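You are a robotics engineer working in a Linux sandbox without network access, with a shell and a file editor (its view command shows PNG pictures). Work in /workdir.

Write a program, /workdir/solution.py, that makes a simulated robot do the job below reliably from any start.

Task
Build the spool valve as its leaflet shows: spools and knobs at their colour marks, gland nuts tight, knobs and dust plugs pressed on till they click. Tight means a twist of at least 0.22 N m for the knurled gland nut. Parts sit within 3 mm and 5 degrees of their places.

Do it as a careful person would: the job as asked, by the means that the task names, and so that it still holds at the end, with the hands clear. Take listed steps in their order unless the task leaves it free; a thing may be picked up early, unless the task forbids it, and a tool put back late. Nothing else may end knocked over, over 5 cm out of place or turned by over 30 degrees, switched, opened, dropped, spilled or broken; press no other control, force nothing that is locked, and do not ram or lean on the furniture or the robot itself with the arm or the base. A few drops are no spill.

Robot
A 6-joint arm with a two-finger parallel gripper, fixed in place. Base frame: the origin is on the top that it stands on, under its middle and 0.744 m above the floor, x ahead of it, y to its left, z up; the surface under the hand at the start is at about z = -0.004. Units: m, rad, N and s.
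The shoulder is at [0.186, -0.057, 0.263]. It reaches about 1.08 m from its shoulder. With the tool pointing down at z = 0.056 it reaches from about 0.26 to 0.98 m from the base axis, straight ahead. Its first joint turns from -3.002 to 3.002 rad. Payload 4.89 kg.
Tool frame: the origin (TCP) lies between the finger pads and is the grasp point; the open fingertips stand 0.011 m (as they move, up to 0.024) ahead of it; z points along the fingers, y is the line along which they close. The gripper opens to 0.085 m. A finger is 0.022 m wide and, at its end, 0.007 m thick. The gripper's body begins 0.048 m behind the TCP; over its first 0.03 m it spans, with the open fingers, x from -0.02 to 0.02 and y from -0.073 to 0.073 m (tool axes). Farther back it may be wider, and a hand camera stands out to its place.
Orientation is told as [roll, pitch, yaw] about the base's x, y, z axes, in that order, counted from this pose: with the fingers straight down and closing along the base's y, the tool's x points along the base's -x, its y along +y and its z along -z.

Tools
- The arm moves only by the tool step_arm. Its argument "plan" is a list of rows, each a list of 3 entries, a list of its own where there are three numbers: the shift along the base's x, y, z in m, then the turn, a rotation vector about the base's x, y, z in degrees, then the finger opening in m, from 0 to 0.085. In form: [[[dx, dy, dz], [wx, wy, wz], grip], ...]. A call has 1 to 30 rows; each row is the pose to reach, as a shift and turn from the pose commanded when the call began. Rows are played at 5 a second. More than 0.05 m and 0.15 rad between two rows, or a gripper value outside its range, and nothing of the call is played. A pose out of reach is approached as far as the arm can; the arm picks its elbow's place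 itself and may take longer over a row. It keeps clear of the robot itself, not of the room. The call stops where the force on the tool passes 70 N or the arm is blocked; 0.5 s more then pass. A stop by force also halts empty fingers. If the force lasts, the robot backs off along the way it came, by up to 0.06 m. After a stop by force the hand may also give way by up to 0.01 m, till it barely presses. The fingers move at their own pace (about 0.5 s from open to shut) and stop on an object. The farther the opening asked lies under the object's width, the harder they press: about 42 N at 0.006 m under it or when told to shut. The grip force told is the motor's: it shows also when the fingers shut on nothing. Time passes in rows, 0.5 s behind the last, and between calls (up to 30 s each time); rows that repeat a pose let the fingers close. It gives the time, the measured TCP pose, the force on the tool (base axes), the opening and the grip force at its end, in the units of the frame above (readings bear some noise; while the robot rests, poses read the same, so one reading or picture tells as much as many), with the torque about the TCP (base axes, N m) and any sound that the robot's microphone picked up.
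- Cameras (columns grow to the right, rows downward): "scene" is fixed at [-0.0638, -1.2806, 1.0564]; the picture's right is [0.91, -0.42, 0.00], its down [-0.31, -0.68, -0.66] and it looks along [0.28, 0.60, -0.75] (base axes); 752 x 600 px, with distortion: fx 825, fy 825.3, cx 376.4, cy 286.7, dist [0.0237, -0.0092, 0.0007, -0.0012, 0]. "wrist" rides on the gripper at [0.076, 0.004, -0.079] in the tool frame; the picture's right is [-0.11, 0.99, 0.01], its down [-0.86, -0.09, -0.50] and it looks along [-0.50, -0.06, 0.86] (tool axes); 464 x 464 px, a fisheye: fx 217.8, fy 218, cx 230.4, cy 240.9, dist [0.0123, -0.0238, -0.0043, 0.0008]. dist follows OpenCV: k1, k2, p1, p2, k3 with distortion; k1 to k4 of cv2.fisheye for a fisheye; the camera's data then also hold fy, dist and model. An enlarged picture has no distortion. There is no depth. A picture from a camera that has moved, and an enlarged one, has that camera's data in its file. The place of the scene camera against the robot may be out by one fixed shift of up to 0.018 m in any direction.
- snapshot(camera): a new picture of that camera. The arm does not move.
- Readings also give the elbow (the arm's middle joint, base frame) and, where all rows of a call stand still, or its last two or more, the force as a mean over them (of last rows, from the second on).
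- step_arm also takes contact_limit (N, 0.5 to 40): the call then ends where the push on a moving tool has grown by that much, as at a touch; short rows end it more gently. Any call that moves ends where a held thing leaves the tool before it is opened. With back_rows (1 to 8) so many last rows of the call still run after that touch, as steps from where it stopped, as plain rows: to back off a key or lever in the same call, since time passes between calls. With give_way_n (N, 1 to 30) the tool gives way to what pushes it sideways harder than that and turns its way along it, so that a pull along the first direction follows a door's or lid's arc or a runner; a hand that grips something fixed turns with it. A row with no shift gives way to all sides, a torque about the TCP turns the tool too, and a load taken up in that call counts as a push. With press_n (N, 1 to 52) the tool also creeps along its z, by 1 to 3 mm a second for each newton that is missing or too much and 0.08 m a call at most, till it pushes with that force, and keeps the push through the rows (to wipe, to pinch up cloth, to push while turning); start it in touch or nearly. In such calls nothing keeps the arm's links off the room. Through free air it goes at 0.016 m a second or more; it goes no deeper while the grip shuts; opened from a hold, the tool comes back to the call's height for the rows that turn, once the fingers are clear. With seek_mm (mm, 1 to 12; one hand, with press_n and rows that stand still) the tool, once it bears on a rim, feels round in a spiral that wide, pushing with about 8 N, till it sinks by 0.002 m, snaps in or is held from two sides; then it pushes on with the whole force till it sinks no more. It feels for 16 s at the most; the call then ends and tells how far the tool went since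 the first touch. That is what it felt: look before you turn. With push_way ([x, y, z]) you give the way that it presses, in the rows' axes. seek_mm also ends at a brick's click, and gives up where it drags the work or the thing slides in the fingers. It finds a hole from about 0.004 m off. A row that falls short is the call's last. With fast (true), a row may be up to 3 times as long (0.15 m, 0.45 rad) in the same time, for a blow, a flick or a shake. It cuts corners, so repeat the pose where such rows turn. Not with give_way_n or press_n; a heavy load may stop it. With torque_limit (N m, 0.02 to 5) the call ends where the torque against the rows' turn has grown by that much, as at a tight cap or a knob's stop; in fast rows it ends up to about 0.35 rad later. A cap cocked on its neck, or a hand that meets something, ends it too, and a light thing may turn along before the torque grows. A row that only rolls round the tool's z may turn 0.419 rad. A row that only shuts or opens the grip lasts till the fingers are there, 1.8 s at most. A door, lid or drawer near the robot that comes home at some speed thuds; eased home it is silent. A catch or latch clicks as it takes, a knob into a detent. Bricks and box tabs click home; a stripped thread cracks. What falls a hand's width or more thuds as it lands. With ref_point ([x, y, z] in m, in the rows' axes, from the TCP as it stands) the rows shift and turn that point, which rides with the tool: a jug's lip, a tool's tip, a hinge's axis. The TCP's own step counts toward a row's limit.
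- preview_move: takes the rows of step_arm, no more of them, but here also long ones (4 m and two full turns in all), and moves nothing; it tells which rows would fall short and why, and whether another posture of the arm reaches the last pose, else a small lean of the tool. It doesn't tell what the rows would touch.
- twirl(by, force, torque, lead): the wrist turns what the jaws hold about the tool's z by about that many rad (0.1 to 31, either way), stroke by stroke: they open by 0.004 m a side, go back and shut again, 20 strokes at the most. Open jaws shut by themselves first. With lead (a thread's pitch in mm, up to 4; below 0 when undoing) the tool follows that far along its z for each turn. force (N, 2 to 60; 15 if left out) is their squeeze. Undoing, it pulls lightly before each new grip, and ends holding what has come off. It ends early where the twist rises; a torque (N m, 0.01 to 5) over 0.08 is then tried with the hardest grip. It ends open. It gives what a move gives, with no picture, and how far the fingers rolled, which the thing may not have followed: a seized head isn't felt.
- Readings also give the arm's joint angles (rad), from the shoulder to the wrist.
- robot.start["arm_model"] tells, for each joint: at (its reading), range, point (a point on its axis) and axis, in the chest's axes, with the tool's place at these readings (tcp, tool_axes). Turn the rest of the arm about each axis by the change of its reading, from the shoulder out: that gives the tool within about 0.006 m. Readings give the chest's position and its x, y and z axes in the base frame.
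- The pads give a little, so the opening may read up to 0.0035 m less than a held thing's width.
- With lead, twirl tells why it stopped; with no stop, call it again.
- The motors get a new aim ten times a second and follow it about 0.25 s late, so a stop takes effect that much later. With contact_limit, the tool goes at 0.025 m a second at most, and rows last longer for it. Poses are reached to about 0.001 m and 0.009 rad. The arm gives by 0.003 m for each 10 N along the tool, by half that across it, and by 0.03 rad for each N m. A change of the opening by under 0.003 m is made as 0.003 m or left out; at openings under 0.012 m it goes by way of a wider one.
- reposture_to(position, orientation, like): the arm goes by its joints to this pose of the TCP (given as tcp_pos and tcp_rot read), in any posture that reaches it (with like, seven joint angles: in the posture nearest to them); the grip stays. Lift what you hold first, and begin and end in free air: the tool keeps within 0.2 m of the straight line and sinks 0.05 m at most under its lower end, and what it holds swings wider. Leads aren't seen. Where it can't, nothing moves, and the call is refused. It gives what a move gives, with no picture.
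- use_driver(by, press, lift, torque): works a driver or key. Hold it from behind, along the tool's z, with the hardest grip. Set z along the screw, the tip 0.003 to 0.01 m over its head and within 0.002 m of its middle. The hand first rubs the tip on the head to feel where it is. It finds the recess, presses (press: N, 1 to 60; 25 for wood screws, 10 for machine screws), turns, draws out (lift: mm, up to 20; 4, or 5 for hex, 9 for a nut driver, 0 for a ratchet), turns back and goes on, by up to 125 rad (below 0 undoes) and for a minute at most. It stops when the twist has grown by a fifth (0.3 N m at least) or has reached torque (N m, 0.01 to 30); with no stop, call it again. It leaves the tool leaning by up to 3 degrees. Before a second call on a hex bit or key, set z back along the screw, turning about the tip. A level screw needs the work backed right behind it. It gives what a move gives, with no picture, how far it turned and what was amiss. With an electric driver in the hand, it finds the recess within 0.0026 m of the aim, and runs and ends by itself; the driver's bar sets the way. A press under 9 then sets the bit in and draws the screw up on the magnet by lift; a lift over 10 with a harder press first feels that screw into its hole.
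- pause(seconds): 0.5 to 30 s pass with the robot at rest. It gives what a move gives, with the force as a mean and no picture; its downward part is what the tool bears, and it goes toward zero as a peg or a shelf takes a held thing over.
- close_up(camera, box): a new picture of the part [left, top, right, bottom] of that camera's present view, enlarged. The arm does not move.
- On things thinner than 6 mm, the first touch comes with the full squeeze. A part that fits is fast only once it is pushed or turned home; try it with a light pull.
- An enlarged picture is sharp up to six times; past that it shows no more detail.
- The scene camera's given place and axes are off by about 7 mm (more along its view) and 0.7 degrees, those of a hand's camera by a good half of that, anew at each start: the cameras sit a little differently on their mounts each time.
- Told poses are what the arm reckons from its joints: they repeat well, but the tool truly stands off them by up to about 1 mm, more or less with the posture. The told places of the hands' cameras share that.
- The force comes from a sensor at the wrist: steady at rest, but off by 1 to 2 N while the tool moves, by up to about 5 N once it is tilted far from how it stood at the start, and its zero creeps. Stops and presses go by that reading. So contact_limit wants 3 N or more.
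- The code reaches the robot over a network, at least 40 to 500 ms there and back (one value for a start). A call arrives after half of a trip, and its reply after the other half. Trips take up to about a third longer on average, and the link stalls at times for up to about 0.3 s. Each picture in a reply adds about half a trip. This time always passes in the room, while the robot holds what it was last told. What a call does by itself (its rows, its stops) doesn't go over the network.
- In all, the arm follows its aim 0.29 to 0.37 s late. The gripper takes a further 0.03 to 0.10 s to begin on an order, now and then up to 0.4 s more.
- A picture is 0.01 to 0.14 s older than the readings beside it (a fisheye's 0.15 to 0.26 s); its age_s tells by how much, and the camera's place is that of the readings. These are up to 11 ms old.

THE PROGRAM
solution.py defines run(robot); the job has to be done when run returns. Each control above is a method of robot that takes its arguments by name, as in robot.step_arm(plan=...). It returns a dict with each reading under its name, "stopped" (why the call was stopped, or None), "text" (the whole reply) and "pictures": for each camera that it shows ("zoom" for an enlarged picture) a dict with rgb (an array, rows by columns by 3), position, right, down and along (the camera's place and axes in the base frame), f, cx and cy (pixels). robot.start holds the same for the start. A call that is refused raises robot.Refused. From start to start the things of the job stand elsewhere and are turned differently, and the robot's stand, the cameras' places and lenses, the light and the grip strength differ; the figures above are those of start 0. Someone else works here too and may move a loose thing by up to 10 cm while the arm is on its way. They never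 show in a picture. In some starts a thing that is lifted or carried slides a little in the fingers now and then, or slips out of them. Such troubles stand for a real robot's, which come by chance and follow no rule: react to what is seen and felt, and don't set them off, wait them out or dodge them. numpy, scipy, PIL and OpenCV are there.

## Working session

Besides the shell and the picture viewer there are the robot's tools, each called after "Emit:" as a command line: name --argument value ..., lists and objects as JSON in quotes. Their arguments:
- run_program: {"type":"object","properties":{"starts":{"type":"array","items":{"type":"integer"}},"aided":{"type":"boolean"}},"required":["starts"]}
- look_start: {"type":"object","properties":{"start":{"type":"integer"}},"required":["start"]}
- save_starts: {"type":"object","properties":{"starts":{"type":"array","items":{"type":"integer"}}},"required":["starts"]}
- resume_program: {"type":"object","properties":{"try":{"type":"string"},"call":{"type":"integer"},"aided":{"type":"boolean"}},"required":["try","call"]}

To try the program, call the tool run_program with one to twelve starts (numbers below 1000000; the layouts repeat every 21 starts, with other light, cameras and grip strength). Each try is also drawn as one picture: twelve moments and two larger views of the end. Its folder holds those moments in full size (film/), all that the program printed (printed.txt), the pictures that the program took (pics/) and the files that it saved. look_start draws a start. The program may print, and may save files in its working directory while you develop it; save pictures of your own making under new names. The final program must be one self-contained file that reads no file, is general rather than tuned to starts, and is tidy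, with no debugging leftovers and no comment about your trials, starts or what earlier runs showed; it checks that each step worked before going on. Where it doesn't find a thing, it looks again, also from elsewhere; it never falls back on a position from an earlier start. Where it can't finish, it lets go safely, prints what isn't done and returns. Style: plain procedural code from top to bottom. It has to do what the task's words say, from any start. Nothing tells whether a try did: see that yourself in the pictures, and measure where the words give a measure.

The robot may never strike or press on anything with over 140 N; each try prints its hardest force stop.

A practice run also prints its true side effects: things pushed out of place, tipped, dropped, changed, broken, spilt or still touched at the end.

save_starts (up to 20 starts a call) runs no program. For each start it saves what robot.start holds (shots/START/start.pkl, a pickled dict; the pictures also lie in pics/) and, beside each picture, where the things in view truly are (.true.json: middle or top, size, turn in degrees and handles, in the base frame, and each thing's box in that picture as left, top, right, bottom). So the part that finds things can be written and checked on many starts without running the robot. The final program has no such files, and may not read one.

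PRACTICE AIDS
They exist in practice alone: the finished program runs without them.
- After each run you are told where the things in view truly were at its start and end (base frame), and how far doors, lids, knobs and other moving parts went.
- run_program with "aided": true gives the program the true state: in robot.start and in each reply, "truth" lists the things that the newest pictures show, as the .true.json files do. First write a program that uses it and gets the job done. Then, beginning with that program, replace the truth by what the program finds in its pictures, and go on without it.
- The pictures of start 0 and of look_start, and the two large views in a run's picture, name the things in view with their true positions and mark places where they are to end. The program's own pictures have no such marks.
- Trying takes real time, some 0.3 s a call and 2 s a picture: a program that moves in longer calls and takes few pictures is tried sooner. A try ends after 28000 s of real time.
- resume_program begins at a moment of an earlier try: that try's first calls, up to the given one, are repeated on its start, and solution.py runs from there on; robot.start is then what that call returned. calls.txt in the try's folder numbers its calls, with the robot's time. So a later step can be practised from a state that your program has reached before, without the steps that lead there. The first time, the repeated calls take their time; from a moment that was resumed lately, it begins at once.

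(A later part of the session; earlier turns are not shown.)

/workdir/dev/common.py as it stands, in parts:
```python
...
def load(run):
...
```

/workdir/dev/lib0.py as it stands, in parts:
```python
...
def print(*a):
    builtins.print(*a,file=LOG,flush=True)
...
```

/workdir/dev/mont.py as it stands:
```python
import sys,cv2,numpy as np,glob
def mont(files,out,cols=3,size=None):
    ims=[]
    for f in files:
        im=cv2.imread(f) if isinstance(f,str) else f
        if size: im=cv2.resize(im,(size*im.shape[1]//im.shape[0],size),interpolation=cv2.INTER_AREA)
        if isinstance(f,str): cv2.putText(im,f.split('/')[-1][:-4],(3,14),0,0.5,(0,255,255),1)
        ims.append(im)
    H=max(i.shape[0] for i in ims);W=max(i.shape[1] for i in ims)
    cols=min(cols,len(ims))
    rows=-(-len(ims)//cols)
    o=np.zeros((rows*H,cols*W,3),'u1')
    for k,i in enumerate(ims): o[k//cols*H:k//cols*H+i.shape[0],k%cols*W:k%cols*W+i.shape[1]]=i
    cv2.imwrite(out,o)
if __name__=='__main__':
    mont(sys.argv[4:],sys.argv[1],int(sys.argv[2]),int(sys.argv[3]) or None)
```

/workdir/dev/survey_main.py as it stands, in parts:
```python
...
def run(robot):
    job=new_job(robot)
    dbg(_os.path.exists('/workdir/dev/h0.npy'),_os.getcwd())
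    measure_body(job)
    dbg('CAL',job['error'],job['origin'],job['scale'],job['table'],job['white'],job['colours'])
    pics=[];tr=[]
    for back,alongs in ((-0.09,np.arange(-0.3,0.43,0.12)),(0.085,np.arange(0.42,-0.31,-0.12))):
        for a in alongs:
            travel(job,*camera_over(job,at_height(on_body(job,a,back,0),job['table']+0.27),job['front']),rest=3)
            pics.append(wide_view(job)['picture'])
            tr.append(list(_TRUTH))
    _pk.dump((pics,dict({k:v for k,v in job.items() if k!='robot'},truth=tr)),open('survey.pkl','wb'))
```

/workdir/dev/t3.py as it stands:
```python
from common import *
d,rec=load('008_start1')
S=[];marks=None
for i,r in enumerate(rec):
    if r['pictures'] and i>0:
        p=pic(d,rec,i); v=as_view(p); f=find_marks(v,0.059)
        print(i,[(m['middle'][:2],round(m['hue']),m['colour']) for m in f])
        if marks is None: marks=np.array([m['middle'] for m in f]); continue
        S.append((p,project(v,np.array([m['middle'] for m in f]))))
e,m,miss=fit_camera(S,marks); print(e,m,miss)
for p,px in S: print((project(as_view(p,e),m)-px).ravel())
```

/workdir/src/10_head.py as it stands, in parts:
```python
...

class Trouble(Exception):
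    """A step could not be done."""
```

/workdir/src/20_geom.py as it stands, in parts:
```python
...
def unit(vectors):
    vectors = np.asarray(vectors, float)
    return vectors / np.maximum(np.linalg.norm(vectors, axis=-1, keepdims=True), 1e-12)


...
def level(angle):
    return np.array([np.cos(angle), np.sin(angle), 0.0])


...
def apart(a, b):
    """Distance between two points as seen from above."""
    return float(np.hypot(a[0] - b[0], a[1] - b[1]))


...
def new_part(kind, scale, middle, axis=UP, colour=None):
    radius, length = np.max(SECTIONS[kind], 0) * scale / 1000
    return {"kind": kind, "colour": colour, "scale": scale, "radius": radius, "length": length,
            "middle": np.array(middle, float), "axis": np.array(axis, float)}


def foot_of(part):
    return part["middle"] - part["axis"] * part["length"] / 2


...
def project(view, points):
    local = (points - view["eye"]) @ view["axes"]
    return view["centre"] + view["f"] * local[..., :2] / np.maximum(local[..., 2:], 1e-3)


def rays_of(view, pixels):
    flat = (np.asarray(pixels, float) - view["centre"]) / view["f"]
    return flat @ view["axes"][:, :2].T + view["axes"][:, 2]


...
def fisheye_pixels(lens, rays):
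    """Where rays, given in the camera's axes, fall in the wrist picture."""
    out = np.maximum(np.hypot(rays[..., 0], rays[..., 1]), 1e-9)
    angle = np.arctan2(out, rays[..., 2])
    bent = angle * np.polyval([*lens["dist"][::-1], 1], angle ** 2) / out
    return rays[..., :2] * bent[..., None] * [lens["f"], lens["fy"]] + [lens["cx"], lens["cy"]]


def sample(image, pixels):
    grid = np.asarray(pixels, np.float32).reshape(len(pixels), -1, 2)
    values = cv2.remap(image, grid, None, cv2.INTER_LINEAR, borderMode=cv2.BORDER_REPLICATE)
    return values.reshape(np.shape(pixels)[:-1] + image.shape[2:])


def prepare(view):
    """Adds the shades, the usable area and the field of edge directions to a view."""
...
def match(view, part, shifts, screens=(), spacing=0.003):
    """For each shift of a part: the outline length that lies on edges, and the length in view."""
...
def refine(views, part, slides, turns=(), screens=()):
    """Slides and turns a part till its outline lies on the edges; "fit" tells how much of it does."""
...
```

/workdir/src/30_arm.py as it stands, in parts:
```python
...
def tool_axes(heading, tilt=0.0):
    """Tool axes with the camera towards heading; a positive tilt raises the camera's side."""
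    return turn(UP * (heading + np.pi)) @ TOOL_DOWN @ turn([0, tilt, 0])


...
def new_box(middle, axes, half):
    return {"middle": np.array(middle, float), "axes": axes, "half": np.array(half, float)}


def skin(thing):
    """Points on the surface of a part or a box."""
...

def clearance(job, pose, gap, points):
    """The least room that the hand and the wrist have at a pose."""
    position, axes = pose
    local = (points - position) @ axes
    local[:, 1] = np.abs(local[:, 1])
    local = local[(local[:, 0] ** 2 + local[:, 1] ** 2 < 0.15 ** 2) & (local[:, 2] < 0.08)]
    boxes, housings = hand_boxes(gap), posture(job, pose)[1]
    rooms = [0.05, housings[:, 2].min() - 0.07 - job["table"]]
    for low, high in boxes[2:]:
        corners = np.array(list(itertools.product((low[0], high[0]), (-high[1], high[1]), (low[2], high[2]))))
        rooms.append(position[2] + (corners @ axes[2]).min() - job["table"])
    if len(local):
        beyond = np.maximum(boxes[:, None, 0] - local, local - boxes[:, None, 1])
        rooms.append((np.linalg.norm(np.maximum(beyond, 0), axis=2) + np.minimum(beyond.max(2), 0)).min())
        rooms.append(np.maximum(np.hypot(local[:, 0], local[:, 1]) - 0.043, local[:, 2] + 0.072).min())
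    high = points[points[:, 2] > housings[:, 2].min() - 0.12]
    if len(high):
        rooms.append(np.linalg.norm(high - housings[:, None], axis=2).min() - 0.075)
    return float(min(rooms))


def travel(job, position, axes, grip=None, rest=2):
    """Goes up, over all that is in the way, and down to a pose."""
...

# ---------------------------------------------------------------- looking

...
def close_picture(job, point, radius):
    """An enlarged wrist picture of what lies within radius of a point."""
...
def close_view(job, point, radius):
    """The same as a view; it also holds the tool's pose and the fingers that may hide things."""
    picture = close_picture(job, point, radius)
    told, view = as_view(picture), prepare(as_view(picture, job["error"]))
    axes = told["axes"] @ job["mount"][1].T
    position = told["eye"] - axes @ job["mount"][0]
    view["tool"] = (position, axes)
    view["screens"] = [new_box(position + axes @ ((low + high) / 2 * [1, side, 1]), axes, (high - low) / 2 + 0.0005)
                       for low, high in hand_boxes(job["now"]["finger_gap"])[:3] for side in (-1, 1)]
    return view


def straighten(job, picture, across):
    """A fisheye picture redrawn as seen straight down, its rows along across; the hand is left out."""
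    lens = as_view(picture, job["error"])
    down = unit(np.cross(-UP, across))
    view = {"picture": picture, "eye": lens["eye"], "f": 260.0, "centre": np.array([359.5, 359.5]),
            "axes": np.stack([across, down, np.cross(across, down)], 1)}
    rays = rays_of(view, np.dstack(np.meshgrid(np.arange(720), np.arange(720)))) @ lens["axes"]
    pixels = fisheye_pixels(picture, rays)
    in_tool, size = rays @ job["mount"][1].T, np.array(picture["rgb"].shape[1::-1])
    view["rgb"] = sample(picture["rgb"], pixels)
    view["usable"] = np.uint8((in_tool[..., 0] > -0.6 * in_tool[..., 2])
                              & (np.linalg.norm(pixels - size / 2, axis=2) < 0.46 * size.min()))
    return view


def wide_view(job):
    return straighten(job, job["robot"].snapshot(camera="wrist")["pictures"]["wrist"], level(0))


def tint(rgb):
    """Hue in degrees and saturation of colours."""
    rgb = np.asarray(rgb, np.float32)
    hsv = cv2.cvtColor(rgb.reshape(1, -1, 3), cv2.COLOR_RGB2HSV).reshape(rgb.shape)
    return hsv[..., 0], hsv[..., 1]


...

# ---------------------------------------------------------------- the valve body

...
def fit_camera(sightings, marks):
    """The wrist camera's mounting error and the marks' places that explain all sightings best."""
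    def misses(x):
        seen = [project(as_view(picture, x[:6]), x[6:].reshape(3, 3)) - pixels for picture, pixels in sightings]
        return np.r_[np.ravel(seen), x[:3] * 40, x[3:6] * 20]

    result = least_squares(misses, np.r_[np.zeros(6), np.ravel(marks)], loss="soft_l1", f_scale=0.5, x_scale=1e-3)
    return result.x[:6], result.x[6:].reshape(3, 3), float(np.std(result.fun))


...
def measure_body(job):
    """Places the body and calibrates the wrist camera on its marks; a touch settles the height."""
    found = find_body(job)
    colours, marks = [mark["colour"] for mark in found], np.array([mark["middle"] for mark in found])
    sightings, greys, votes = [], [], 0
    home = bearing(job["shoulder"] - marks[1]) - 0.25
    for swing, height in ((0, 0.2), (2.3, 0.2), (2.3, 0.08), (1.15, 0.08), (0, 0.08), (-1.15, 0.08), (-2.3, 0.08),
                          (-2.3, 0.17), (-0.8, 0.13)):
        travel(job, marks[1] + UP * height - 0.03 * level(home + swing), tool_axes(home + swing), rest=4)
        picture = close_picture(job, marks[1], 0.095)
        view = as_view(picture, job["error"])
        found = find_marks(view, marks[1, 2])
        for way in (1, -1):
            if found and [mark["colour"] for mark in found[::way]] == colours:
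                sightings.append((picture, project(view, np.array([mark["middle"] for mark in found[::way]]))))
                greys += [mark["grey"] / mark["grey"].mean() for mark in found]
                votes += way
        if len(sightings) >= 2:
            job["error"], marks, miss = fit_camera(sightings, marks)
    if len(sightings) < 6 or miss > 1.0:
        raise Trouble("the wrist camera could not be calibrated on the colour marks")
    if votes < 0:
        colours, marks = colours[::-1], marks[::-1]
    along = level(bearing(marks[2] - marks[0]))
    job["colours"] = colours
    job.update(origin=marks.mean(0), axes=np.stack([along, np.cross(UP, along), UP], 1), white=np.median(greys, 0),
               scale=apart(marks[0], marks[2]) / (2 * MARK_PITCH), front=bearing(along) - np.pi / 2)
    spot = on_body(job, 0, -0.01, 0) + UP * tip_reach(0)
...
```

View /workdir/v/a.png

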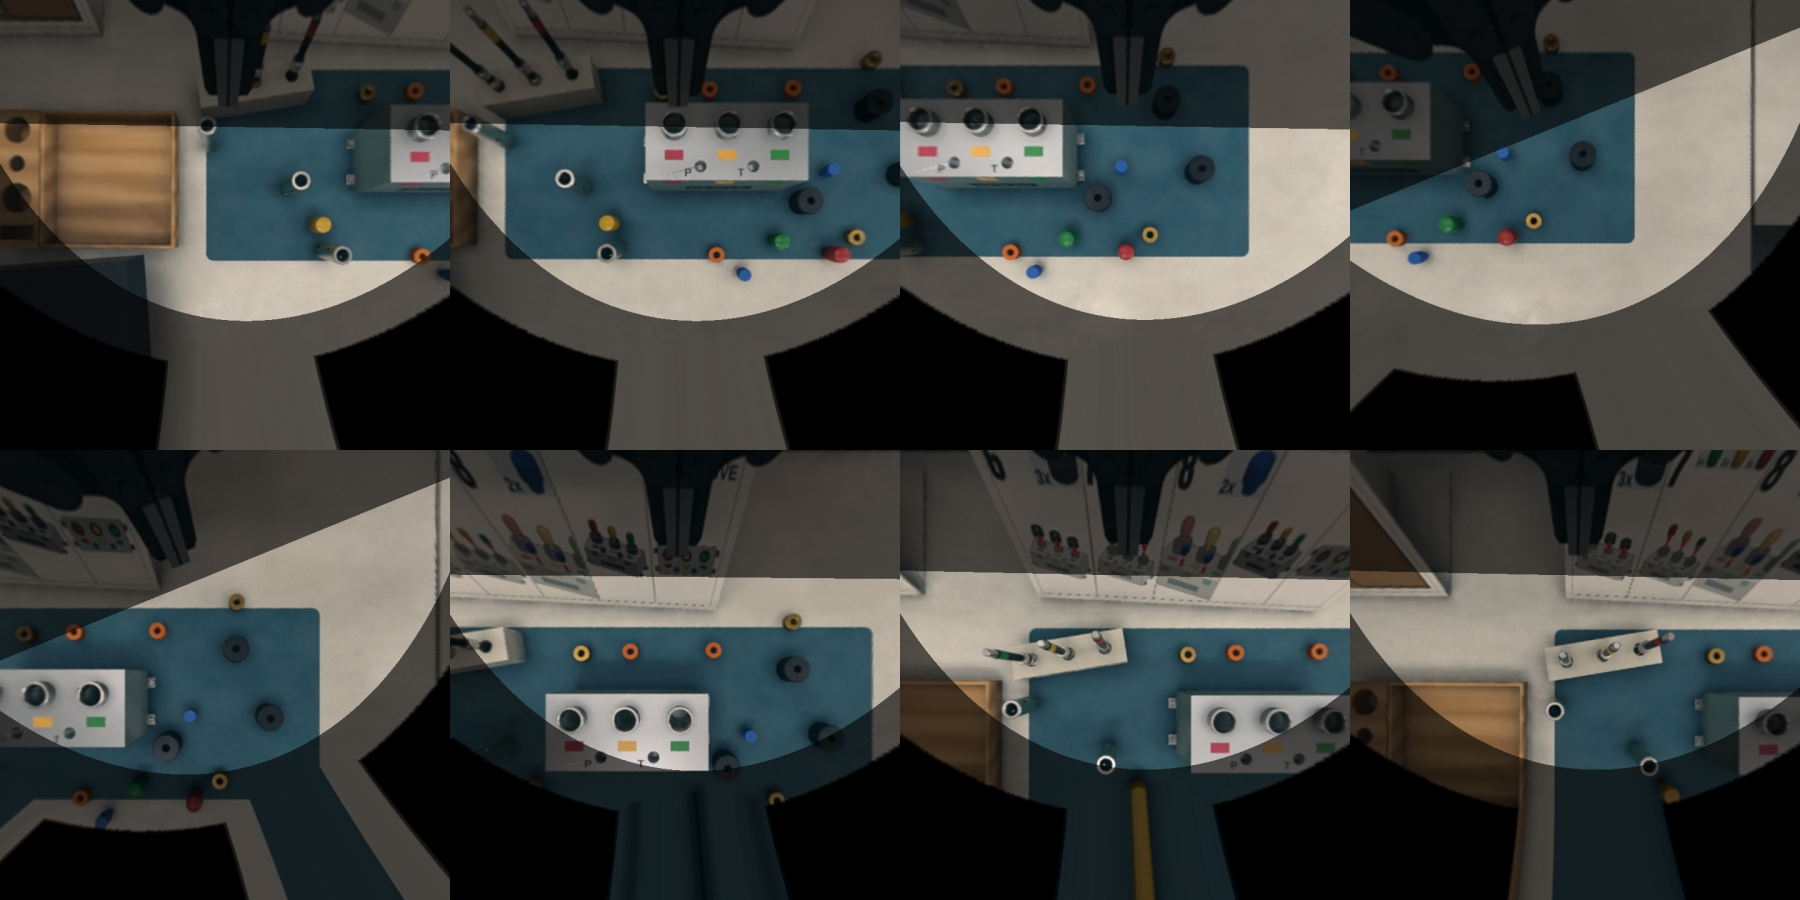

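```bash
cd /workdir && python - <<'E'
s=open('src/30_arm.py').read()
i=s.index('# ---------------------------------------------------------------- looking')
j=s.index('# ---------------------------------------------------------------- the valve body')
open('src/30_arm.py','w').write(s[:i].rstrip('\n')+'\n')
open('src/40_look.py','w').write('\n\n'+s[i:j].rstrip('\n')+'\n')
open('src/50_body.py','w').write('\n\n'+s[j:])
s=open('src/40_look.py').read()
s=s.replace('''    view["usable"] = np.uint8((in_tool[..., 0] > -0.6 * in_tool[..., 2])
                              & (np.linalg.norm(pixels - size / 2, axis=2) < 0.46 * size.min()))
''','''    free = cv2.circle(np.zeros(size[::-1], np.uint8), size // 2, int(0.48 * size.min()), 1, -1)
    for box in hand_at((np.zeros(3), np.eye(3)), picture["gap"], 0.002)[:12]:
        rim = fisheye_pixels(picture, (skin(box) - job["mount"][0]) @ job["mount"][1] - job["error"][:3])
        cv2.fillConvexPoly(free, cv2.convexHull(np.int32(rim)), 0)
    view["usable"] = sample(free, pixels)
''').replace('''    in_tool, size = rays @ job["mount"][1].T, np.array(picture["rgb"].shape[1::-1])
''','''    size = np.array(picture["rgb"].shape[1::-1])
''').replace('''    view["screens"] = [new_box(position + axes @ ((low + high) / 2 * [1, side, 1]), axes, (high - low) / 2 + 0.0005)
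                       for low, high in hand_boxes(job["now"]["finger_gap"])[:3] for side in (-1, 1)]
''','''    view["screens"] = hand_at(view["tool"], job["now"]["finger_gap"], 0.0005)[:6]
''').replace('''    return straighten(job, job["robot"].snapshot(camera="wrist")["pictures"]["wrist"], level(0))
''','''    picture = job["robot"].snapshot(camera="wrist")["pictures"]["wrist"]
    return prepare(straighten(job, dict(picture, gap=job["now"]["finger_gap"]), level(0)))
''')
open('src/40_look.py','w').write(s)
s=open('src/30_arm.py').read()
s=s.replace('''def clearance(''','''def hand_at(pose, gap, margin):
    """Both halves of the hand as boxes at a pose, from the fingertips back."""
    position, axes = pose
    return [new_box(position + axes @ ((low + high) / 2 * [1, side, 1]), axes, (high - low) / 2 + margin)
            for low, high in hand_boxes(gap) for side in (-1, 1)]


def clearance(''')
open('src/30_arm.py','w').write(s)
E
cd dev; cat >> common.py <<'E'
def survey(k,run='009'):
    pics,job=pickle.load(open('/workdir/runs/%s_start%s/survey.pkl'%(run,k),'rb'))
    return [prepare(straighten(job,dict(p,gap=0.0),level(0))) for p in pics],job
E
cat > t5.py <<'E'
from common import *
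def stereo(job,first,second):
    base=second['eye']-first['eye']
    left,right=(straighten(job,v['picture'],unit(base)) for v in (first,second))
    k=left['f']*np.linalg.norm(base)
    least=int(k/(left['eye'][2]-job['table']+0.03))
    def pad(v): return cv2.copyMakeBorder(v['rgb'],0,0,least+160,0,cv2.BORDER_CONSTANT)
    m=cv2.StereoSGBM_create(least,160,7,P1=600,P2=2400,disp12MaxDiff=1,uniquenessRatio=25,speckleWindowSize=150,speckleRange=1)
    disp=m.compute(pad(left),pad(right))[:,least+160:]/16
    rows,cols=np.nonzero((disp>least)&(left['usable']>0))
    px=np.c_[cols,rows]; d=disp[rows,cols]
    ok=right['usable'][rows,np.clip(cols-d,0,719).astype(int)]>0
    return (left['eye']+rays_of(left,px)*(k/d)[:,None])[ok&(cols>d)],left
ims=[]
for k in sys.argv[1:]:
    vs,job=survey(k); t=time.time()
    H=np.full((300,600),-0.02); C=[]
    for i in range(13):
        if apart(vs[i]['eye'],vs[i+1]['eye'])<0.04: continue
        P,left=stereo(job,vs[i],vs[i+1]); L=(P-job['origin'])@job['axes']; h=P[:,2]-job['table']
        r=np.clip((0.35-L[:,1])/0.002,0,299).astype(int); c=np.clip((L[:,0]+0.6)/0.002,0,599).astype(int)
        np.maximum.at(H,(r,c),h)
        if i==10: keep=left
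    print(time.time()-t)
    im=cv2.applyColorMap(np.uint8(np.clip((H+0.02)/0.2,0,1)*255),cv2.COLORMAP_TURBO); ims.append(im)
ims.append(cv2.resize((keep['rgb']*(0.4+0.6*keep['usable'][...,None])).astype(np.uint8)[:360,:,::-1],(600,300)))
cv2.imwrite('/workdir/v/a.png',np.vstack([np.hstack(ims[i:i+3]) for i in range(0,len(ims),3)]))
E
python t5.py 0 1 4 5 8
```

```text
3.6056711673736572
3.3580031394958496
3.1792259216308594
3.7145836353302
3.0353987216949463
```

View /workdir/v/a.png

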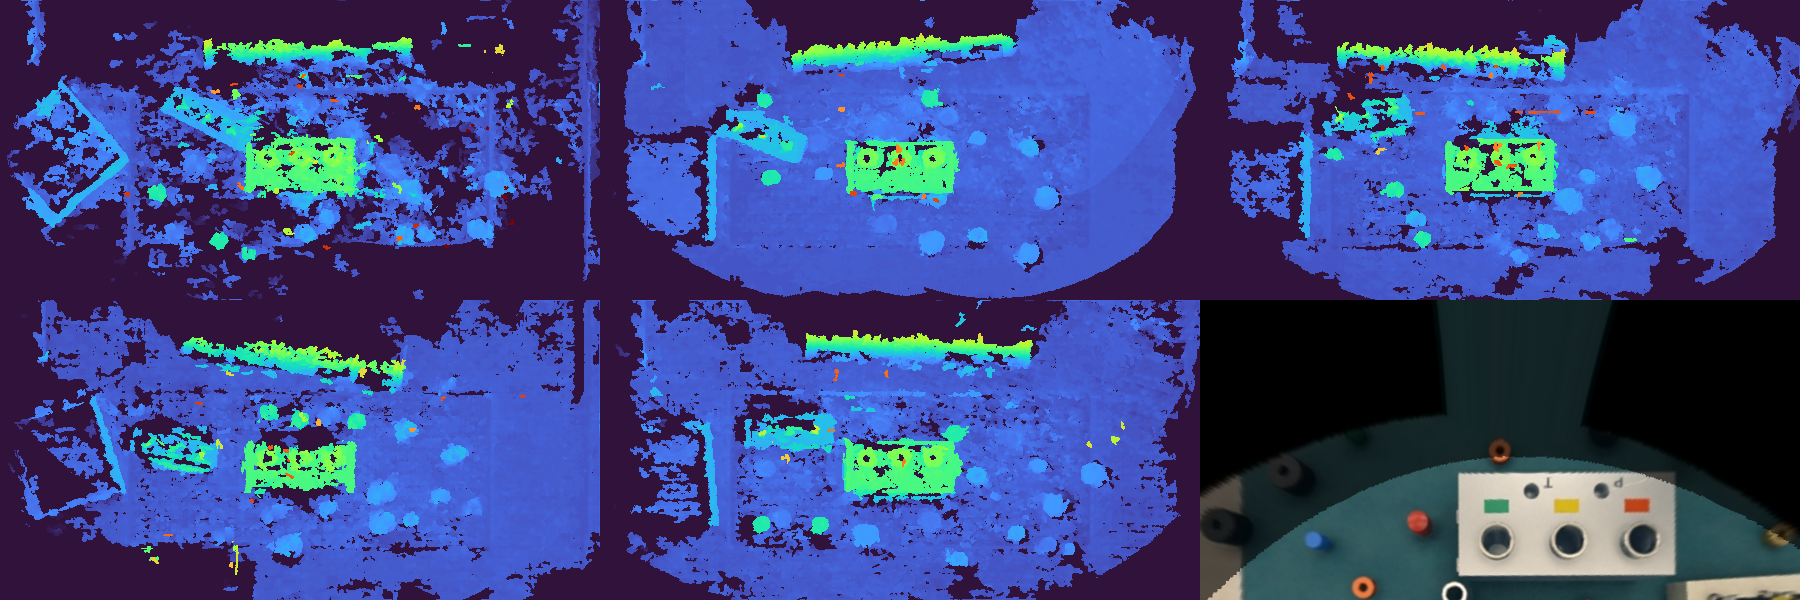

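```bash
cd /workdir && cat > src/60_find.py <<'E'


# ---------------------------------------------------------------- finding the parts

def blanked(view, things):
    """A view in which the places of the given things count as unseen."""
    usable = view["usable"].copy()
    for thing in things:
        rim = np.clip(project(view, skin(thing)), -5000, 5000)
        cv2.fillConvexPoly(usable, cv2.convexHull(np.int32(rim)), 0)
    return dict(view, usable=usable, edges=view["edges"] * usable[..., None])


def scan(views, model, spots):
    """The share of a part's outline that lies on edges, with its middle at each of the spots."""
    found, length = np.zeros(len(spots)), np.zeros(len(spots))
    tiles = np.unique(np.floor(spots[:, :2] / 0.05) @ [1, 1000], return_inverse=True)[1]
    for tile in np.split(np.argsort(tiles), np.cumsum(np.bincount(tiles))[:-1]):
        centre = spots[tile].mean(0)
        for view in views:
            if apart(centre, view["eye"]) < view["eye"][2] - centre[2]:
                on_edges, in_view = match(view, dict(model, middle=centre), spots[tile] - centre)
                found[tile] += on_edges
                length[tile] += in_view
    return found / (length + 0.06)


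def paint_of(job, views, part):
    """A part's colour as seen: that of its upper surface, or of the band if it is a spool."""
    points = skin(part)
    along = (points - foot_of(part)) @ part["axis"] / part["scale"]
    points += 0.3 * (foot_of(part) + np.outer(along * part["scale"], part["axis"]) - points)
    if part["kind"] == "spool":
        points = points[np.abs(along - 0.079) < 0.004]
    else:
        points = points[points[:, 2] > points[:, 2].max() - 0.003]
    colours = [np.zeros((1, 3))]
    for view in views:
        if apart(part["middle"], view["eye"]) < 1.5 * (view["eye"][2] - part["middle"][2]):
            pixels = project(view, points)
            colours.append(sample(view["shades"], pixels)[sample(view["usable"], pixels) > 0])
    return np.median(np.concatenate(colours), 0) / job["white"]
E
cd dev; cat > t6.py <<'E'
from common import *
NAMES={'steel sleeve':'sleeve','brass guide bush':'bush','seal ring':'seal','knurled gland nut':'nut'}
for k in sys.argv[1:]:
    vs,job=survey(k); t=time.time()
    vs=[blanked(v,job['boxes'][:1]) for v in vs]
    tr={tuple(x['centre']):NAMES.get(x['name'],x['name'].split()[-1]) for T in job['truth'] for x in T}
    U,V=np.meshgrid(np.arange(-0.45,0.53,0.002),np.arange(-0.25,0.25,0.002))
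    grid=job['origin']+np.dstack([U,V,0*U])@job['axes'].T
    out={}
    for kind in ('sleeve','spool','bush','seal','nut','knob','plug'):
        m=new_part(kind,job['scale'],[0,0,0]); grid[...,2]=job['table']+m['length']/2+(0.0058 if kind=='spool' else 0)
        sc=scan(vs,m,grid.reshape(-1,3)).reshape(U.shape)
        pk=np.argwhere(sc==maximum_filter(sc,15)); pk=pk[np.argsort(-sc[tuple(pk.T)])[:14]]
        L=[]
        for r,c in pk:
            p=dict(m,middle=grid[r,c].copy(),score=sc[r,c]); p['paint']=paint_of(job,vs,p)
            p['true']=next((n for q,n in tr.items() if apart(q,p['middle'])<0.008),'-'); L.append(p)
        out[kind]=L
    pickle.dump(out,open(f'/tmp/c{k}.pkl','wb'))
    print(k,time.time()-t)
E
(python t6.py 0 1 2 3 4 & python t6.py 5 6 7 8 9; wait); cat > t7.py <<'E'
from common import *
for kind in sys.argv[1:]:
    print(kind)
    for k in range(10):
        L=pickle.load(open(f'/tmp/c{k}.pkl','rb'))[kind]
        print(k,' | '.join('%s %.2f h%d s%.2f v%d'%(p['true'][:4],p['score'],*tint(p['paint']),p['paint'].max()) for p in L[:{'bush':7,'plug':4}.get(kind,5)]))
E
python t7.py sleeve spool bush nut knob plug
```

```text
5 19.997135162353516
6 18.762224435806274
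7 18.160815238952637
8 19.173341035842896
9 20.153608798980713
0 21.96939778327942
1 19.960121154785156
2 18.926071405410767
3 19.39215612411499
4 18.76939582824707
sleeve
0 slee 0.46 h165 s0.07 v166 | - 0.44 h0 s0.00 v0 | knob 0.40 h152 s0.44 v89 | slee 0.40 h167 s0.07 v118 | - 0.38 h0 s0.00 v0
1 slee 0.67 h188 s0.06 v125 | - 0.62 h0 s0.00 v0 | slee 0.58 h178 s0.06 v104 | slee 0.56 h173 s0.07 v109 | - 0.52 h0 s0.00 v0
2 slee 0.58 h235 s0.08 v140 | slee 0.55 h246 s0.06 v147 | slee 0.52 h244 s0.07 v160 | - 0.38 h0 s0.00 v0 | - 0.34 h0 s0.00 v0
3 slee 0.64 h117 s0.03 v142 | slee 0.62 h153 s0.05 v149 | slee 0.54 h98 s0.02 v147 | - 0.46 h0 s0.00 v0 | knob 0.46 h190 s0.47 v123
4 slee 0.56 h252 s0.03 v134 | - 0.49 h0 s0.00 v0 | slee 0.47 h225 s0.07 v97 | - 0.45 h266 s0.06 v182 | - 0.44 h0 s0.00 v0
5 slee 0.59 h210 s0.13 v120 | slee 0.51 h206 s0.17 v117 | slee 0.49 h207 s0.10 v118 | - 0.39 h0 s0.00 v0 | bush 0.36 h20 s0.08 v156
6 - 0.38 h0 s0.35 v152 | - 0.37 h0 s0.00 v0 | - 0.35 h0 s0.00 v0 | slee 0.34 h188 s0.13 v90 | seal 0.34 h190 s0.46 v82
7 slee 0.65 h96 s0.11 v151 | slee 0.57 h99 s0.08 v170 | slee 0.53 h98 s0.11 v151 | seal 0.40 h194 s0.57 v111 | knob 0.39 h192 s0.50 v103
8 slee 0.69 h25 s0.04 v161 | slee 0.63 h45 s0.04 v113 | slee 0.61 h23 s0.05 v126 | - 0.47 h0 s0.00 v0 | - 0.45 h0 s0.00 v0
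9 slee 0.61 h137 s0.07 v132 | slee 0.56 h98 s0.06 v171 | slee 0.52 h77 s0.09 v119 | - 0.46 h0 s0.00 v0 | knob 0.44 h200 s0.48 v96
spool
0 spoo 0.35 h55 s0.47 v127 | spoo 0.34 h146 s0.44 v101 | spoo 0.32 h0 s0.40 v106 | - 0.27 h175 s0.49 v93 | - 0.24 h173 s0.42 v94
1 spoo 0.49 h152 s0.63 v77 | spoo 0.48 h3 s0.55 v89 | spoo 0.39 h55 s0.43 v107 | - 0.37 h196 s0.47 v99 | - 0.36 h184 s0.40 v89
2 spoo 0.44 h42 s0.60 v131 | spoo 0.39 h151 s0.47 v84 | spoo 0.35 h352 s0.46 v100 | - 0.30 h27 s0.37 v114 | - 0.27 h26 s0.35 v109
3 spoo 0.40 h354 s0.34 v115 | spoo 0.39 h144 s0.29 v107 | spoo 0.34 h47 s0.46 v139 | - 0.28 h180 s0.14 v167 | - 0.27 h56 s0.09 v197
4 spoo 0.47 h354 s0.44 v90 | spoo 0.42 h139 s0.17 v84 | spoo 0.38 h37 s0.53 v123 | - 0.36 h44 s0.15 v89 | - 0.33 h199 s0.43 v94
5 spoo 0.30 h354 s0.54 v87 | spoo 0.28 h149 s0.50 v74 | - 0.28 h195 s0.62 v69 | spoo 0.25 h48 s0.43 v84 | seal 0.25 h195 s0.59 v83
6 - 0.40 h123 s0.06 v72 | - 0.39 h157 s0.08 v70 | - 0.34 h121 s0.06 v79 | - 0.33 h52 s0.13 v162 | - 0.29 h76 s0.08 v113
7 spoo 0.41 h16 s0.40 v128 | spoo 0.40 h150 s0.63 v102 | spoo 0.38 h53 s0.62 v150 | - 0.34 h0 s0.00 v0 | - 0.30 h74 s0.17 v199
8 spoo 0.46 h43 s0.64 v146 | spoo 0.44 h144 s0.46 v90 | - 0.40 h24 s0.48 v112 | - 0.38 h25 s0.47 v111 | spoo 0.38 h5 s0.57 v115
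9 spoo 0.44 h146 s0.52 v99 | spoo 0.41 h7 s0.36 v111 | spoo 0.35 h49 s0.47 v116 | - 0.33 h71 s0.03 v74 | bush 0.30 h181 s0.33 v66
bush
0 bush 0.75 h41 s0.56 v198 | seal 0.75 h21 s0.67 v183 | bush 0.74 h47 s0.48 v197 | seal 0.74 h20 s0.69 v194 | bush 0.72 h42 s0.54 v197 | seal 0.70 h20 s0.72 v206 | knob 0.42 h50 s0.75 v180
1 seal 0.83 h25 s0.67 v162 | seal 0.82 h23 s0.67 v164 | seal 0.82 h20 s0.59 v114 | bush 0.82 h39 s0.46 v174 | bush 0.82 h39 s0.41 v175 | bush 0.81 h39 s0.45 v162 | knob 0.57 h42 s0.73 v163
2 seal 0.79 h22 s0.69 v184 | bush 0.79 h38 s0.49 v181 | bush 0.77 h38 s0.50 v167 | seal 0.72 h22 s0.68 v183 | seal 0.72 h23 s0.68 v181 | bush 0.68 h36 s0.51 v184 | knob 0.46 h353 s0.65 v115
3 bush 0.81 h45 s0.52 v177 | bush 0.77 h46 s0.51 v195 | seal 0.76 h21 s0.68 v193 | bush 0.75 h44 s0.49 v173 | seal 0.74 h21 s0.69 v201 | seal 0.74 h22 s0.69 v190 | knob 0.52 h51 s0.74 v156
4 bush 0.81 h35 s0.52 v158 | seal 0.77 h19 s0.67 v156 | seal 0.74 h19 s0.64 v156 | bush 0.69 h36 s0.51 v106 | seal 0.68 h20 s0.67 v165 | bush 0.67 h32 s0.36 v117 | knob 0.48 h355 s0.63 v115
5 seal 0.76 h22 s0.68 v161 | seal 0.69 h22 s0.70 v137 | bush 0.66 h36 s0.47 v118 | seal 0.64 h22 s0.68 v156 | bush 0.63 h41 s0.37 v132 | bush 0.61 h39 s0.36 v117 | knob 0.42 h46 s0.64 v111
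6 seal 0.53 h22 s0.63 v152 | bush 0.45 h41 s0.32 v124 | seal 0.44 h19 s0.40 v101 | bush 0.42 h49 s0.27 v107 | bush 0.42 h48 s0.33 v114 | seal 0.41 h18 s0.50 v119 | knob 0.32 h48 s0.67 v168
7 seal 0.83 h23 s0.70 v229 | bush 0.82 h50 s0.57 v230 | bush 0.80 h55 s0.51 v231 | seal 0.79 h22 s0.70 v225 | seal 0.72 h24 s0.74 v225 | bush 0.66 h51 s0.48 v162 | knob 0.51 h50 s0.82 v164
8 seal 0.86 h20 s0.69 v212 | bush 0.81 h38 s0.55 v209 | seal 0.81 h18 s0.65 v192 | bush 0.80 h36 s0.54 v188 | seal 0.80 h18 s0.60 v168 | bush 0.76 h36 s0.55 v171 | knob 0.48 h43 s0.73 v165
9 seal 0.80 h21 s0.70 v195 | seal 0.78 h22 s0.69 v198 | bush 0.77 h42 s0.58 v170 | bush 0.77 h46 s0.45 v144 | bush 0.76 h43 s0.54 v150 | seal 0.75 h20 s0.67 v179 | knob 0.49 h356 s0.64 v116
nut
0 - 0.72 h196 s0.30 v65 | nut 0.63 h197 s0.30 v70 | nut 0.55 h195 s0.29 v72 | - 0.39 h0 s0.00 v0 | - 0.39 h0 s0.00 v0
1 - 0.83 h200 s0.33 v51 | nut 0.81 h198 s0.31 v55 | nut 0.79 h200 s0.31 v54 | - 0.56 h0 s0.00 v0 | - 0.55 h0 s0.00 v0
2 nut 0.75 h213 s0.37 v66 | nut 0.75 h215 s0.34 v70 | - 0.73 h214 s0.33 v70 | - 0.34 h0 s0.00 v0 | - 0.31 h209 s0.43 v73
3 - 0.76 h201 s0.33 v66 | nut 0.68 h203 s0.32 v69 | nut 0.64 h204 s0.32 v70 | - 0.40 h0 s0.00 v0 | - 0.40 h0 s0.00 v0
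4 - 0.79 h210 s0.35 v48 | nut 0.76 h209 s0.38 v46 | nut 0.69 h213 s0.26 v59 | - 0.44 h0 s0.00 v0 | - 0.41 h0 s0.00 v0
5 nut 0.63 h209 s0.35 v53 | nut 0.59 h211 s0.37 v51 | nut 0.59 h210 s0.32 v60 | - 0.38 h0 s0.00 v0 | - 0.38 h0 s0.00 v0
6 - 0.60 h197 s0.33 v54 | nut 0.59 h200 s0.36 v56 | nut 0.51 h199 s0.32 v54 | knob 0.38 h241 s0.09 v64 | - 0.37 h0 s0.00 v0
7 nut 0.75 h188 s0.25 v71 | - 0.71 h187 s0.22 v69 | nut 0.63 h187 s0.24 v71 | - 0.41 h0 s0.00 v0 | - 0.41 h0 s0.00 v0
8 nut 0.80 h207 s0.23 v60 | - 0.79 h207 s0.21 v61 | nut 0.73 h206 s0.29 v55 | - 0.51 h0 s0.00 v0 | - 0.47 h0 s0.00 v0
9 nut 0.72 h200 s0.32 v68 | nut 0.69 h200 s0.33 v70 | - 0.68 h201 s0.30 v68 | - 0.46 h0 s0.00 v0 | - 0.44 h0 s0.00 v0
knob
0 knob 0.74 h50 s0.74 v217 | knob 0.67 h6 s0.62 v159 | bush 0.58 h46 s0.53 v142 | - 0.55 h146 s0.61 v159 | bush 0.52 h54 s0.35 v124
1 knob 0.87 h43 s0.72 v192 | knob 0.85 h353 s0.61 v155 | - 0.71 h139 s0.58 v108 | seal 0.54 h193 s0.31 v83 | bush 0.53 h186 s0.40 v93
2 knob 0.81 h357 s0.62 v165 | knob 0.73 h42 s0.66 v196 | - 0.63 h150 s0.56 v133 | bush 0.53 h203 s0.34 v95 | seal 0.51 h115 s0.08 v90
3 knob 0.82 h50 s0.77 v206 | knob 0.72 h7 s0.66 v180 | - 0.69 h148 s0.61 v142 | bush 0.57 h164 s0.34 v116 | bush 0.56 h63 s0.24 v132
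4 knob 0.73 h39 s0.69 v171 | knob 0.71 h356 s0.61 v142 | - 0.68 h144 s0.58 v107 | bush 0.64 h44 s0.14 v86 | seal 0.59 h65 s0.18 v78
5 knob 0.72 h1 s0.62 v137 | knob 0.69 h44 s0.70 v170 | knob 0.57 h149 s0.58 v109 | seal 0.55 h27 s0.32 v102 | seal 0.45 h40 s0.39 v78
6 knob 0.50 h5 s0.55 v132 | - 0.47 h19 s0.49 v128 | - 0.45 h144 s0.53 v125 | knob 0.44 h47 s0.66 v186 | - 0.40 h177 s0.17 v82
7 knob 0.86 h50 s0.77 v221 | knob 0.77 h8 s0.70 v195 | - 0.61 h140 s0.61 v159 | bush 0.56 h163 s0.17 v101 | bush 0.54 h182 s0.44 v102
8 knob 0.86 h6 s0.67 v180 | knob 0.82 h44 s0.76 v211 | - 0.71 h144 s0.57 v132 | bush 0.62 h164 s0.13 v62 | seal 0.61 h164 s0.36 v91
9 knob 0.82 h359 s0.61 v176 | knob 0.73 h44 s0.72 v211 | - 0.62 h141 s0.59 v132 | bush 0.56 h33 s0.19 v82 | bush 0.52 h54 s0.33 v116
plug
0 - 0.68 h213 s0.69 v161 | bush 0.62 h42 s0.53 v161 | bush 0.62 h42 s0.46 v146 | bush 0.59 h49 s0.42 v133
1 - 0.81 h209 s0.70 v160 | - 0.72 h210 s0.67 v148 | bush 0.64 h35 s0.25 v110 | bush 0.60 h47 s0.36 v93
2 - 0.59 h218 s0.73 v161 | - 0.58 h218 s0.69 v169 | bush 0.57 h34 s0.31 v118 | seal 0.54 h20 s0.54 v139
3 bush 0.66 h52 s0.34 v130 | knob 0.64 h49 s0.79 v201 | bush 0.62 h52 s0.35 v149 | bush 0.61 h59 s0.29 v125
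4 - 0.71 h218 s0.64 v148 | bush 0.69 h35 s0.45 v132 | - 0.68 h217 s0.68 v144 | seal 0.61 h22 s0.51 v119
5 seal 0.62 h29 s0.56 v118 | - 0.57 h218 s0.73 v162 | - 0.53 h218 s0.74 v158 | bush 0.50 h72 s0.10 v82
6 seal 0.50 h22 s0.66 v165 | bush 0.43 h43 s0.25 v107 | bush 0.42 h43 s0.27 v109 | - 0.36 h212 s0.64 v130
7 - 0.62 h211 s0.69 v183 | - 0.61 h212 s0.62 v182 | bush 0.59 h54 s0.38 v156 | knob 0.57 h50 s0.79 v217
8 - 0.80 h215 s0.70 v178 | bush 0.67 h39 s0.40 v132 | - 0.67 h216 s0.66 v172 | seal 0.65 h18 s0.61 v175
9 - 0.67 h214 s0.71 v174 | bush 0.61 h40 s0.53 v146 | bush 0.60 h45 s0.40 v116 | seal 0.60 h22 s0.55 v145
```

```bash
cd /workdir/dev; cat > t8.py <<'E'
from common import *
X,Y=np.eye(3)[:2]
for k in sys.argv[1:]:
    vs,job=survey(k); vs=[blanked(v,job['boxes'][:1]) for v in vs]
    C=pickle.load(open(f'/tmp/c{k}.pkl','rb'))
    tr=np.array([x['centre'] for T in job['truth'] for x in T]); tz=min(x['foot_top_z'][0] for T in job['truth'] for x in T)
    rows=[]
    for p in C['bush'][:6]+C['nut'][:3]:
        if p['true']=='-': continue
        q=tr[np.argmin(np.linalg.norm(tr-p['middle'],axis=1))]
        for v in vs:
            if apart(v['eye'],q)<0.22:
                g=np.dstack(np.mgrid[-5:6,-5:6,0:1]).reshape(-1,3)*0.001
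                f,l=match(v,p,g); 
                if l.max()<0.08: continue
                r=refine([v],dict(p,middle=p['middle']+g[f.argmax()]),[X,Y])
                rows.append(np.r_[((q-v['eye'])@job['axes'])[:2],((r['middle']-q)@job['axes'])[:2]*1000])
    R=np.array(rows); A=np.c_[np.ones(len(R)),R[:,:2]*10]
    c=np.linalg.lstsq(A,R[:,2:],rcond=None)[0]
    print(k,'table',round(job['table'],4),tz,'n',len(R),'off',c[0].round(2),'per 10cm u',c[1].round(2),'v',c[2].round(2),'res',(R[:,2:]-A@c).std(0).round(2))
E
python t8.py 0 1 2 3 4 5 6 7 8 9; sed -i "s/load('008_start1')/load(sys.argv[1])/; s/        print(i,\[(m/        if not f: continue\n        print(i,[(m/" t3.py; python t3.py 009_start6 | tail -12; grep -n "feel_down" ../runs/009_start6/log.txt
```

```text
0 table -0.0041 -0.004 n 41 off [ 0.03 -0.5 ] per 10cm u [-0.21 -1.18] v [ 1.12 -0.19] res [0.65 0.38]
1 table -0.002 -0.002 n 37 off [ 0.71 -0.49] per 10cm u [-0.3   0.26] v [-0.28 -0.35] res [0.46 0.38]
2 table -0.0085 -0.009 n 36 off [ 0.86 -1.43] per 10cm u [-0.12 -0.59] v [ 0.66 -0.24] res [0.43 0.54]
3 table -0.0016 -0.002 n 42 off [ 1.78 -1.54] per 10cm u [-0.    0.78] v [-0.71 -0.17] res [0.38 0.41]
4 table -0.0048 -0.005 n 42 off [ 0.14 -0.3 ] per 10cm u [-0.25 -1.47] v [ 1.44 -0.45] res [0.44 0.83]
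5 table -0.0098 -0.01 n 35 off [ 1.37 -0.11] per 10cm u [-0.19  1.59] v [-1.71 -0.25] res [0.5 0.4]
6 table -0.0075 -0.007 n 40 off [ 1.32 -0.24] per 10cm u [-0.06  3.36] v [-3.44 -0.14] res [0.49 0.67]
7 table -0.0094 -0.009 n 36 off [ 1.27 -0.21] per 10cm u [-0.27  0.08] v [-0.11 -0.8 ] res [0.63 1.03]
8 table -0.009 -0.008 n 31 off [-0.17 -1.06] per 10cm u [-0.29  0.02] v [ 0.02 -0.33] res [0.43 0.54]
9 table -0.0023 -0.002 n 43 off [ 0.72 -1.2 ] per 10cm u [-0.43  0.91] v [-0.98 -0.49] res [0.56 0.42]
 [ 0.2741 -0.5563  0.0524]
 [ 0.276  -0.6221  0.0522]] 0.9382936383559921
[0.3319 0.3001 0.2549 0.3654 0.3142 0.2567]
[-0.1453  0.1452 -0.2099  0.1051 -0.3461  0.2009]
[ 0.0681 -0.3533  0.1184 -0.2071  0.2739 -0.1576]
[ 0.22    0.177   0.1371  0.1856 -0.0918  0.1568]
[-0.125  -0.1579 -0.1261 -0.2217 -0.0347 -0.0955]
[-0.1151  0.3331 -0.4616 -0.0545 -0.41    0.0554]
[ 0.5691  0.3151  0.3409  0.528  -0.1463  0.8744]
[ 0.1677 -0.5769  0.1584 -0.6826  0.1451 -0.7377]
[-0.1902 -0.3283 -0.2878 -0.3    -0.1506 -0.1975]
[ 0.611   0.2111 -0.4074  0.0816 -7.2643 -0.2708]
25:  24 measure_body/feel_down {'plan': 29, 'contact_limit': 4} t 52.9 [0.2641, -0.5571, 0.0764] [0.004, 0.0, 0.058] F [-0.1, -0.6, 0.8] Tz 0.02 g 0.0 38.0 ['stopped in row 21: CONTACT']
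```

```bash
cd /workdir && python - <<'E'
s=open('src/50_body.py').read()
old=s[s.index("    for swing, height in ((0, 0.2)"):s.index("        picture = close_picture(job, marks[1], 0.095)")]
s=s.replace(old,'''    for swing, aside, height in CALIBRATION_VIEWS:
        axes = tool_axes(home + swing)
        travel(job, marks[1] + axes @ [-0.03, aside, -height], axes, rest=4)
''')
s=s.replace('''    result = least_squares(misses, np.r_[np.zeros(6), np.ravel(marks)], loss="soft_l1", f_scale=0.5, x_scale=1e-3)
    return result.x[:6], result.x[6:].reshape(3, 3), float(np.std(result.fun))
''','''    x = np.r_[np.zeros(6), np.ravel(marks)]
    for loss in ("soft_l1", "cauchy"):
        x = least_squares(misses, x, loss=loss, f_scale=0.6, x_scale=1e-3).x
    return x[:6], x[6:].reshape(3, 3), float(np.percentile(np.abs(misses(x)), 75))
''')
s=s.replace("len(sightings) < 6 or miss > 1.0","len(sightings) < 7 or miss > 1.5")
open('src/50_body.py','w').write(s)
s=open('src/10_head.py').read()
s=s.replace('''

class Trouble''','''
# Where the marks are viewed from to calibrate the wrist camera: swing, shift to the side, height.
CALIBRATION_VIEWS = [(0, 0, 0.2), (2.3, 0, 0.2), (2.3, 0, 0.08), (1.15, 0, 0.08), (0, 0.09, 0.12), (0, 0, 0.08),
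                     (0, -0.09, 0.12), (-1.15, 0, 0.08), (-2.3, 0, 0.08), (-2.3, 0, 0.17), (-0.4, 0.1, 0.16),
                     (-0.4, -0.1, 0.16)]


class Trouble''')
open('src/10_head.py','w').write(s)
s=open('dev/survey_main.py').read()
s=s.replace("np.arange(-0.3,0.43,0.12)","np.arange(-0.32,0.41,0.08)").replace("np.arange(0.42,-0.31,-0.12)","np.arange(0.40,-0.33,-0.08)").replace("(-0.09,","(-0.11,")
open('dev/survey_main.py','w').write(s)
E
sed -n '/^def travel/,$p' src/30_arm.py; grep -n "measure_body/travel" runs/009_start6/log.txt | cut -c1-120
```

```text
def travel(job, position, axes, grip=None, rest=2):
    """Goes up, over all that is in the way, and down to a pose."""
    points, start = surroundings(job), job["aim"]
    gap = max(job["now"]["finger_gap"], grip or 0)
    held = job["held"]
    hang = max(0.025, np.linalg.norm(held["middle"]) + held["length"] / 2 + 0.005) if held else 0.025
    height = max(min(start[0][2], position[2]), job["table"] + 0.065 + hang)
    for pose in line(job, start, (position, axes), 0.02)[::2] + [(position, axes)]:
        under = points[np.linalg.norm(points[:, :2] - pose[0][:2], axis=1) < 0.03 + hang, 2]
        height = max(height, under.max(initial=-1) + hang + 0.012)
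        while height < job["table"] + 0.4 and clearance(job, (at_height(pose[0], height), pose[1]), gap, points) < 0.015:
            height += 0.01
    corners = [start, (at_height(start[0], max(height, start[0][2])), start[1]),
               (at_height(position, max(height, position[2])), axes), (position, axes)]
    poses = [pose for a, b in zip(corners, corners[1:]) for pose in line(job, a, b, 0.03 if held else 0.04)]
    return play(job, poses + [(position, axes)] * rest, grip)
4:  3 measure_body/travel {'plan': 8} t 6.6 [0.2783, -0.5824, 0.2591] [0.002, 0.003, -1.445] F [-0.22, -0.59, -0.28] Tz 
6:  5 measure_body/travel {'plan': 20} t 11.7 [0.2946, -0.5302, 0.2588] [0.0, -0.003, 0.846] F [-0.3, -0.5, -0.4] Tz 0.0
7:  6 measure_body/travel {'plan': 4} t 13.4 [0.2946, -0.5303, 0.2587] [0.0, -0.003, 0.845] F [-0.24, -0.54, -0.29] Tz 0
9:  8 measure_body/travel {'plan': 10} t 16.5 [0.2934, -0.5333, 0.1224] [-0.002, 0.0, 0.853] F [0.16, -0.63, -0.26] Tz 0
11:  10 measure_body/travel {'plan': 15} t 20.7 [0.3026, -0.5648, 0.1379] [-0.002, 0.002, -0.299] F [0.19, -0.07, -0.4] 
13:  12 measure_body/travel {'plan': 15} t 24.8 [0.2778, -0.586, 0.1363] [-0.002, 0.002, -1.452] F [0.41, -0.02, -0.18] 
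15:  14 measure_body/travel {'plan': 15} t 29.0 [0.2483, -0.572, 0.1369] [-0.002, 0.002, -2.598] F [0.67, -0.66, -0.39] 
17:  16 measure_body/travel {'plan': 15} t 33.2 [0.2497, -0.5396, 0.1385] [0.002, 0.002, 2.531] F [0.22, -0.82, -0.2] Tz
19:  18 measure_body/travel {'plan': 9} t 36.1 [0.2495, -0.5392, 0.2274] [0.002, 0.002, 2.531] F [0.23, -0.27, -0.74] Tz
21:  20 measure_body/travel {'plan': 18} t 40.9 [0.2549, -0.5803, 0.1845] [-0.002, -0.002, -2.25] F [0.21, -0.21, 0.11] 
23:  22 measure_body/travel {'plan': 20} t 46.7 [0.264, -0.5562, 0.106] [0.004, 0.0, 0.059] F [-0.1, -0.5, 0.1] Tz 0.02 
24:  23 measure_body/travel {'plan': 2} t 48.0 [0.264, -0.5563, 0.1061] [0.004, 0.0, 0.058] F [-0.1, -0.6, -0.1] Tz 0.02
```

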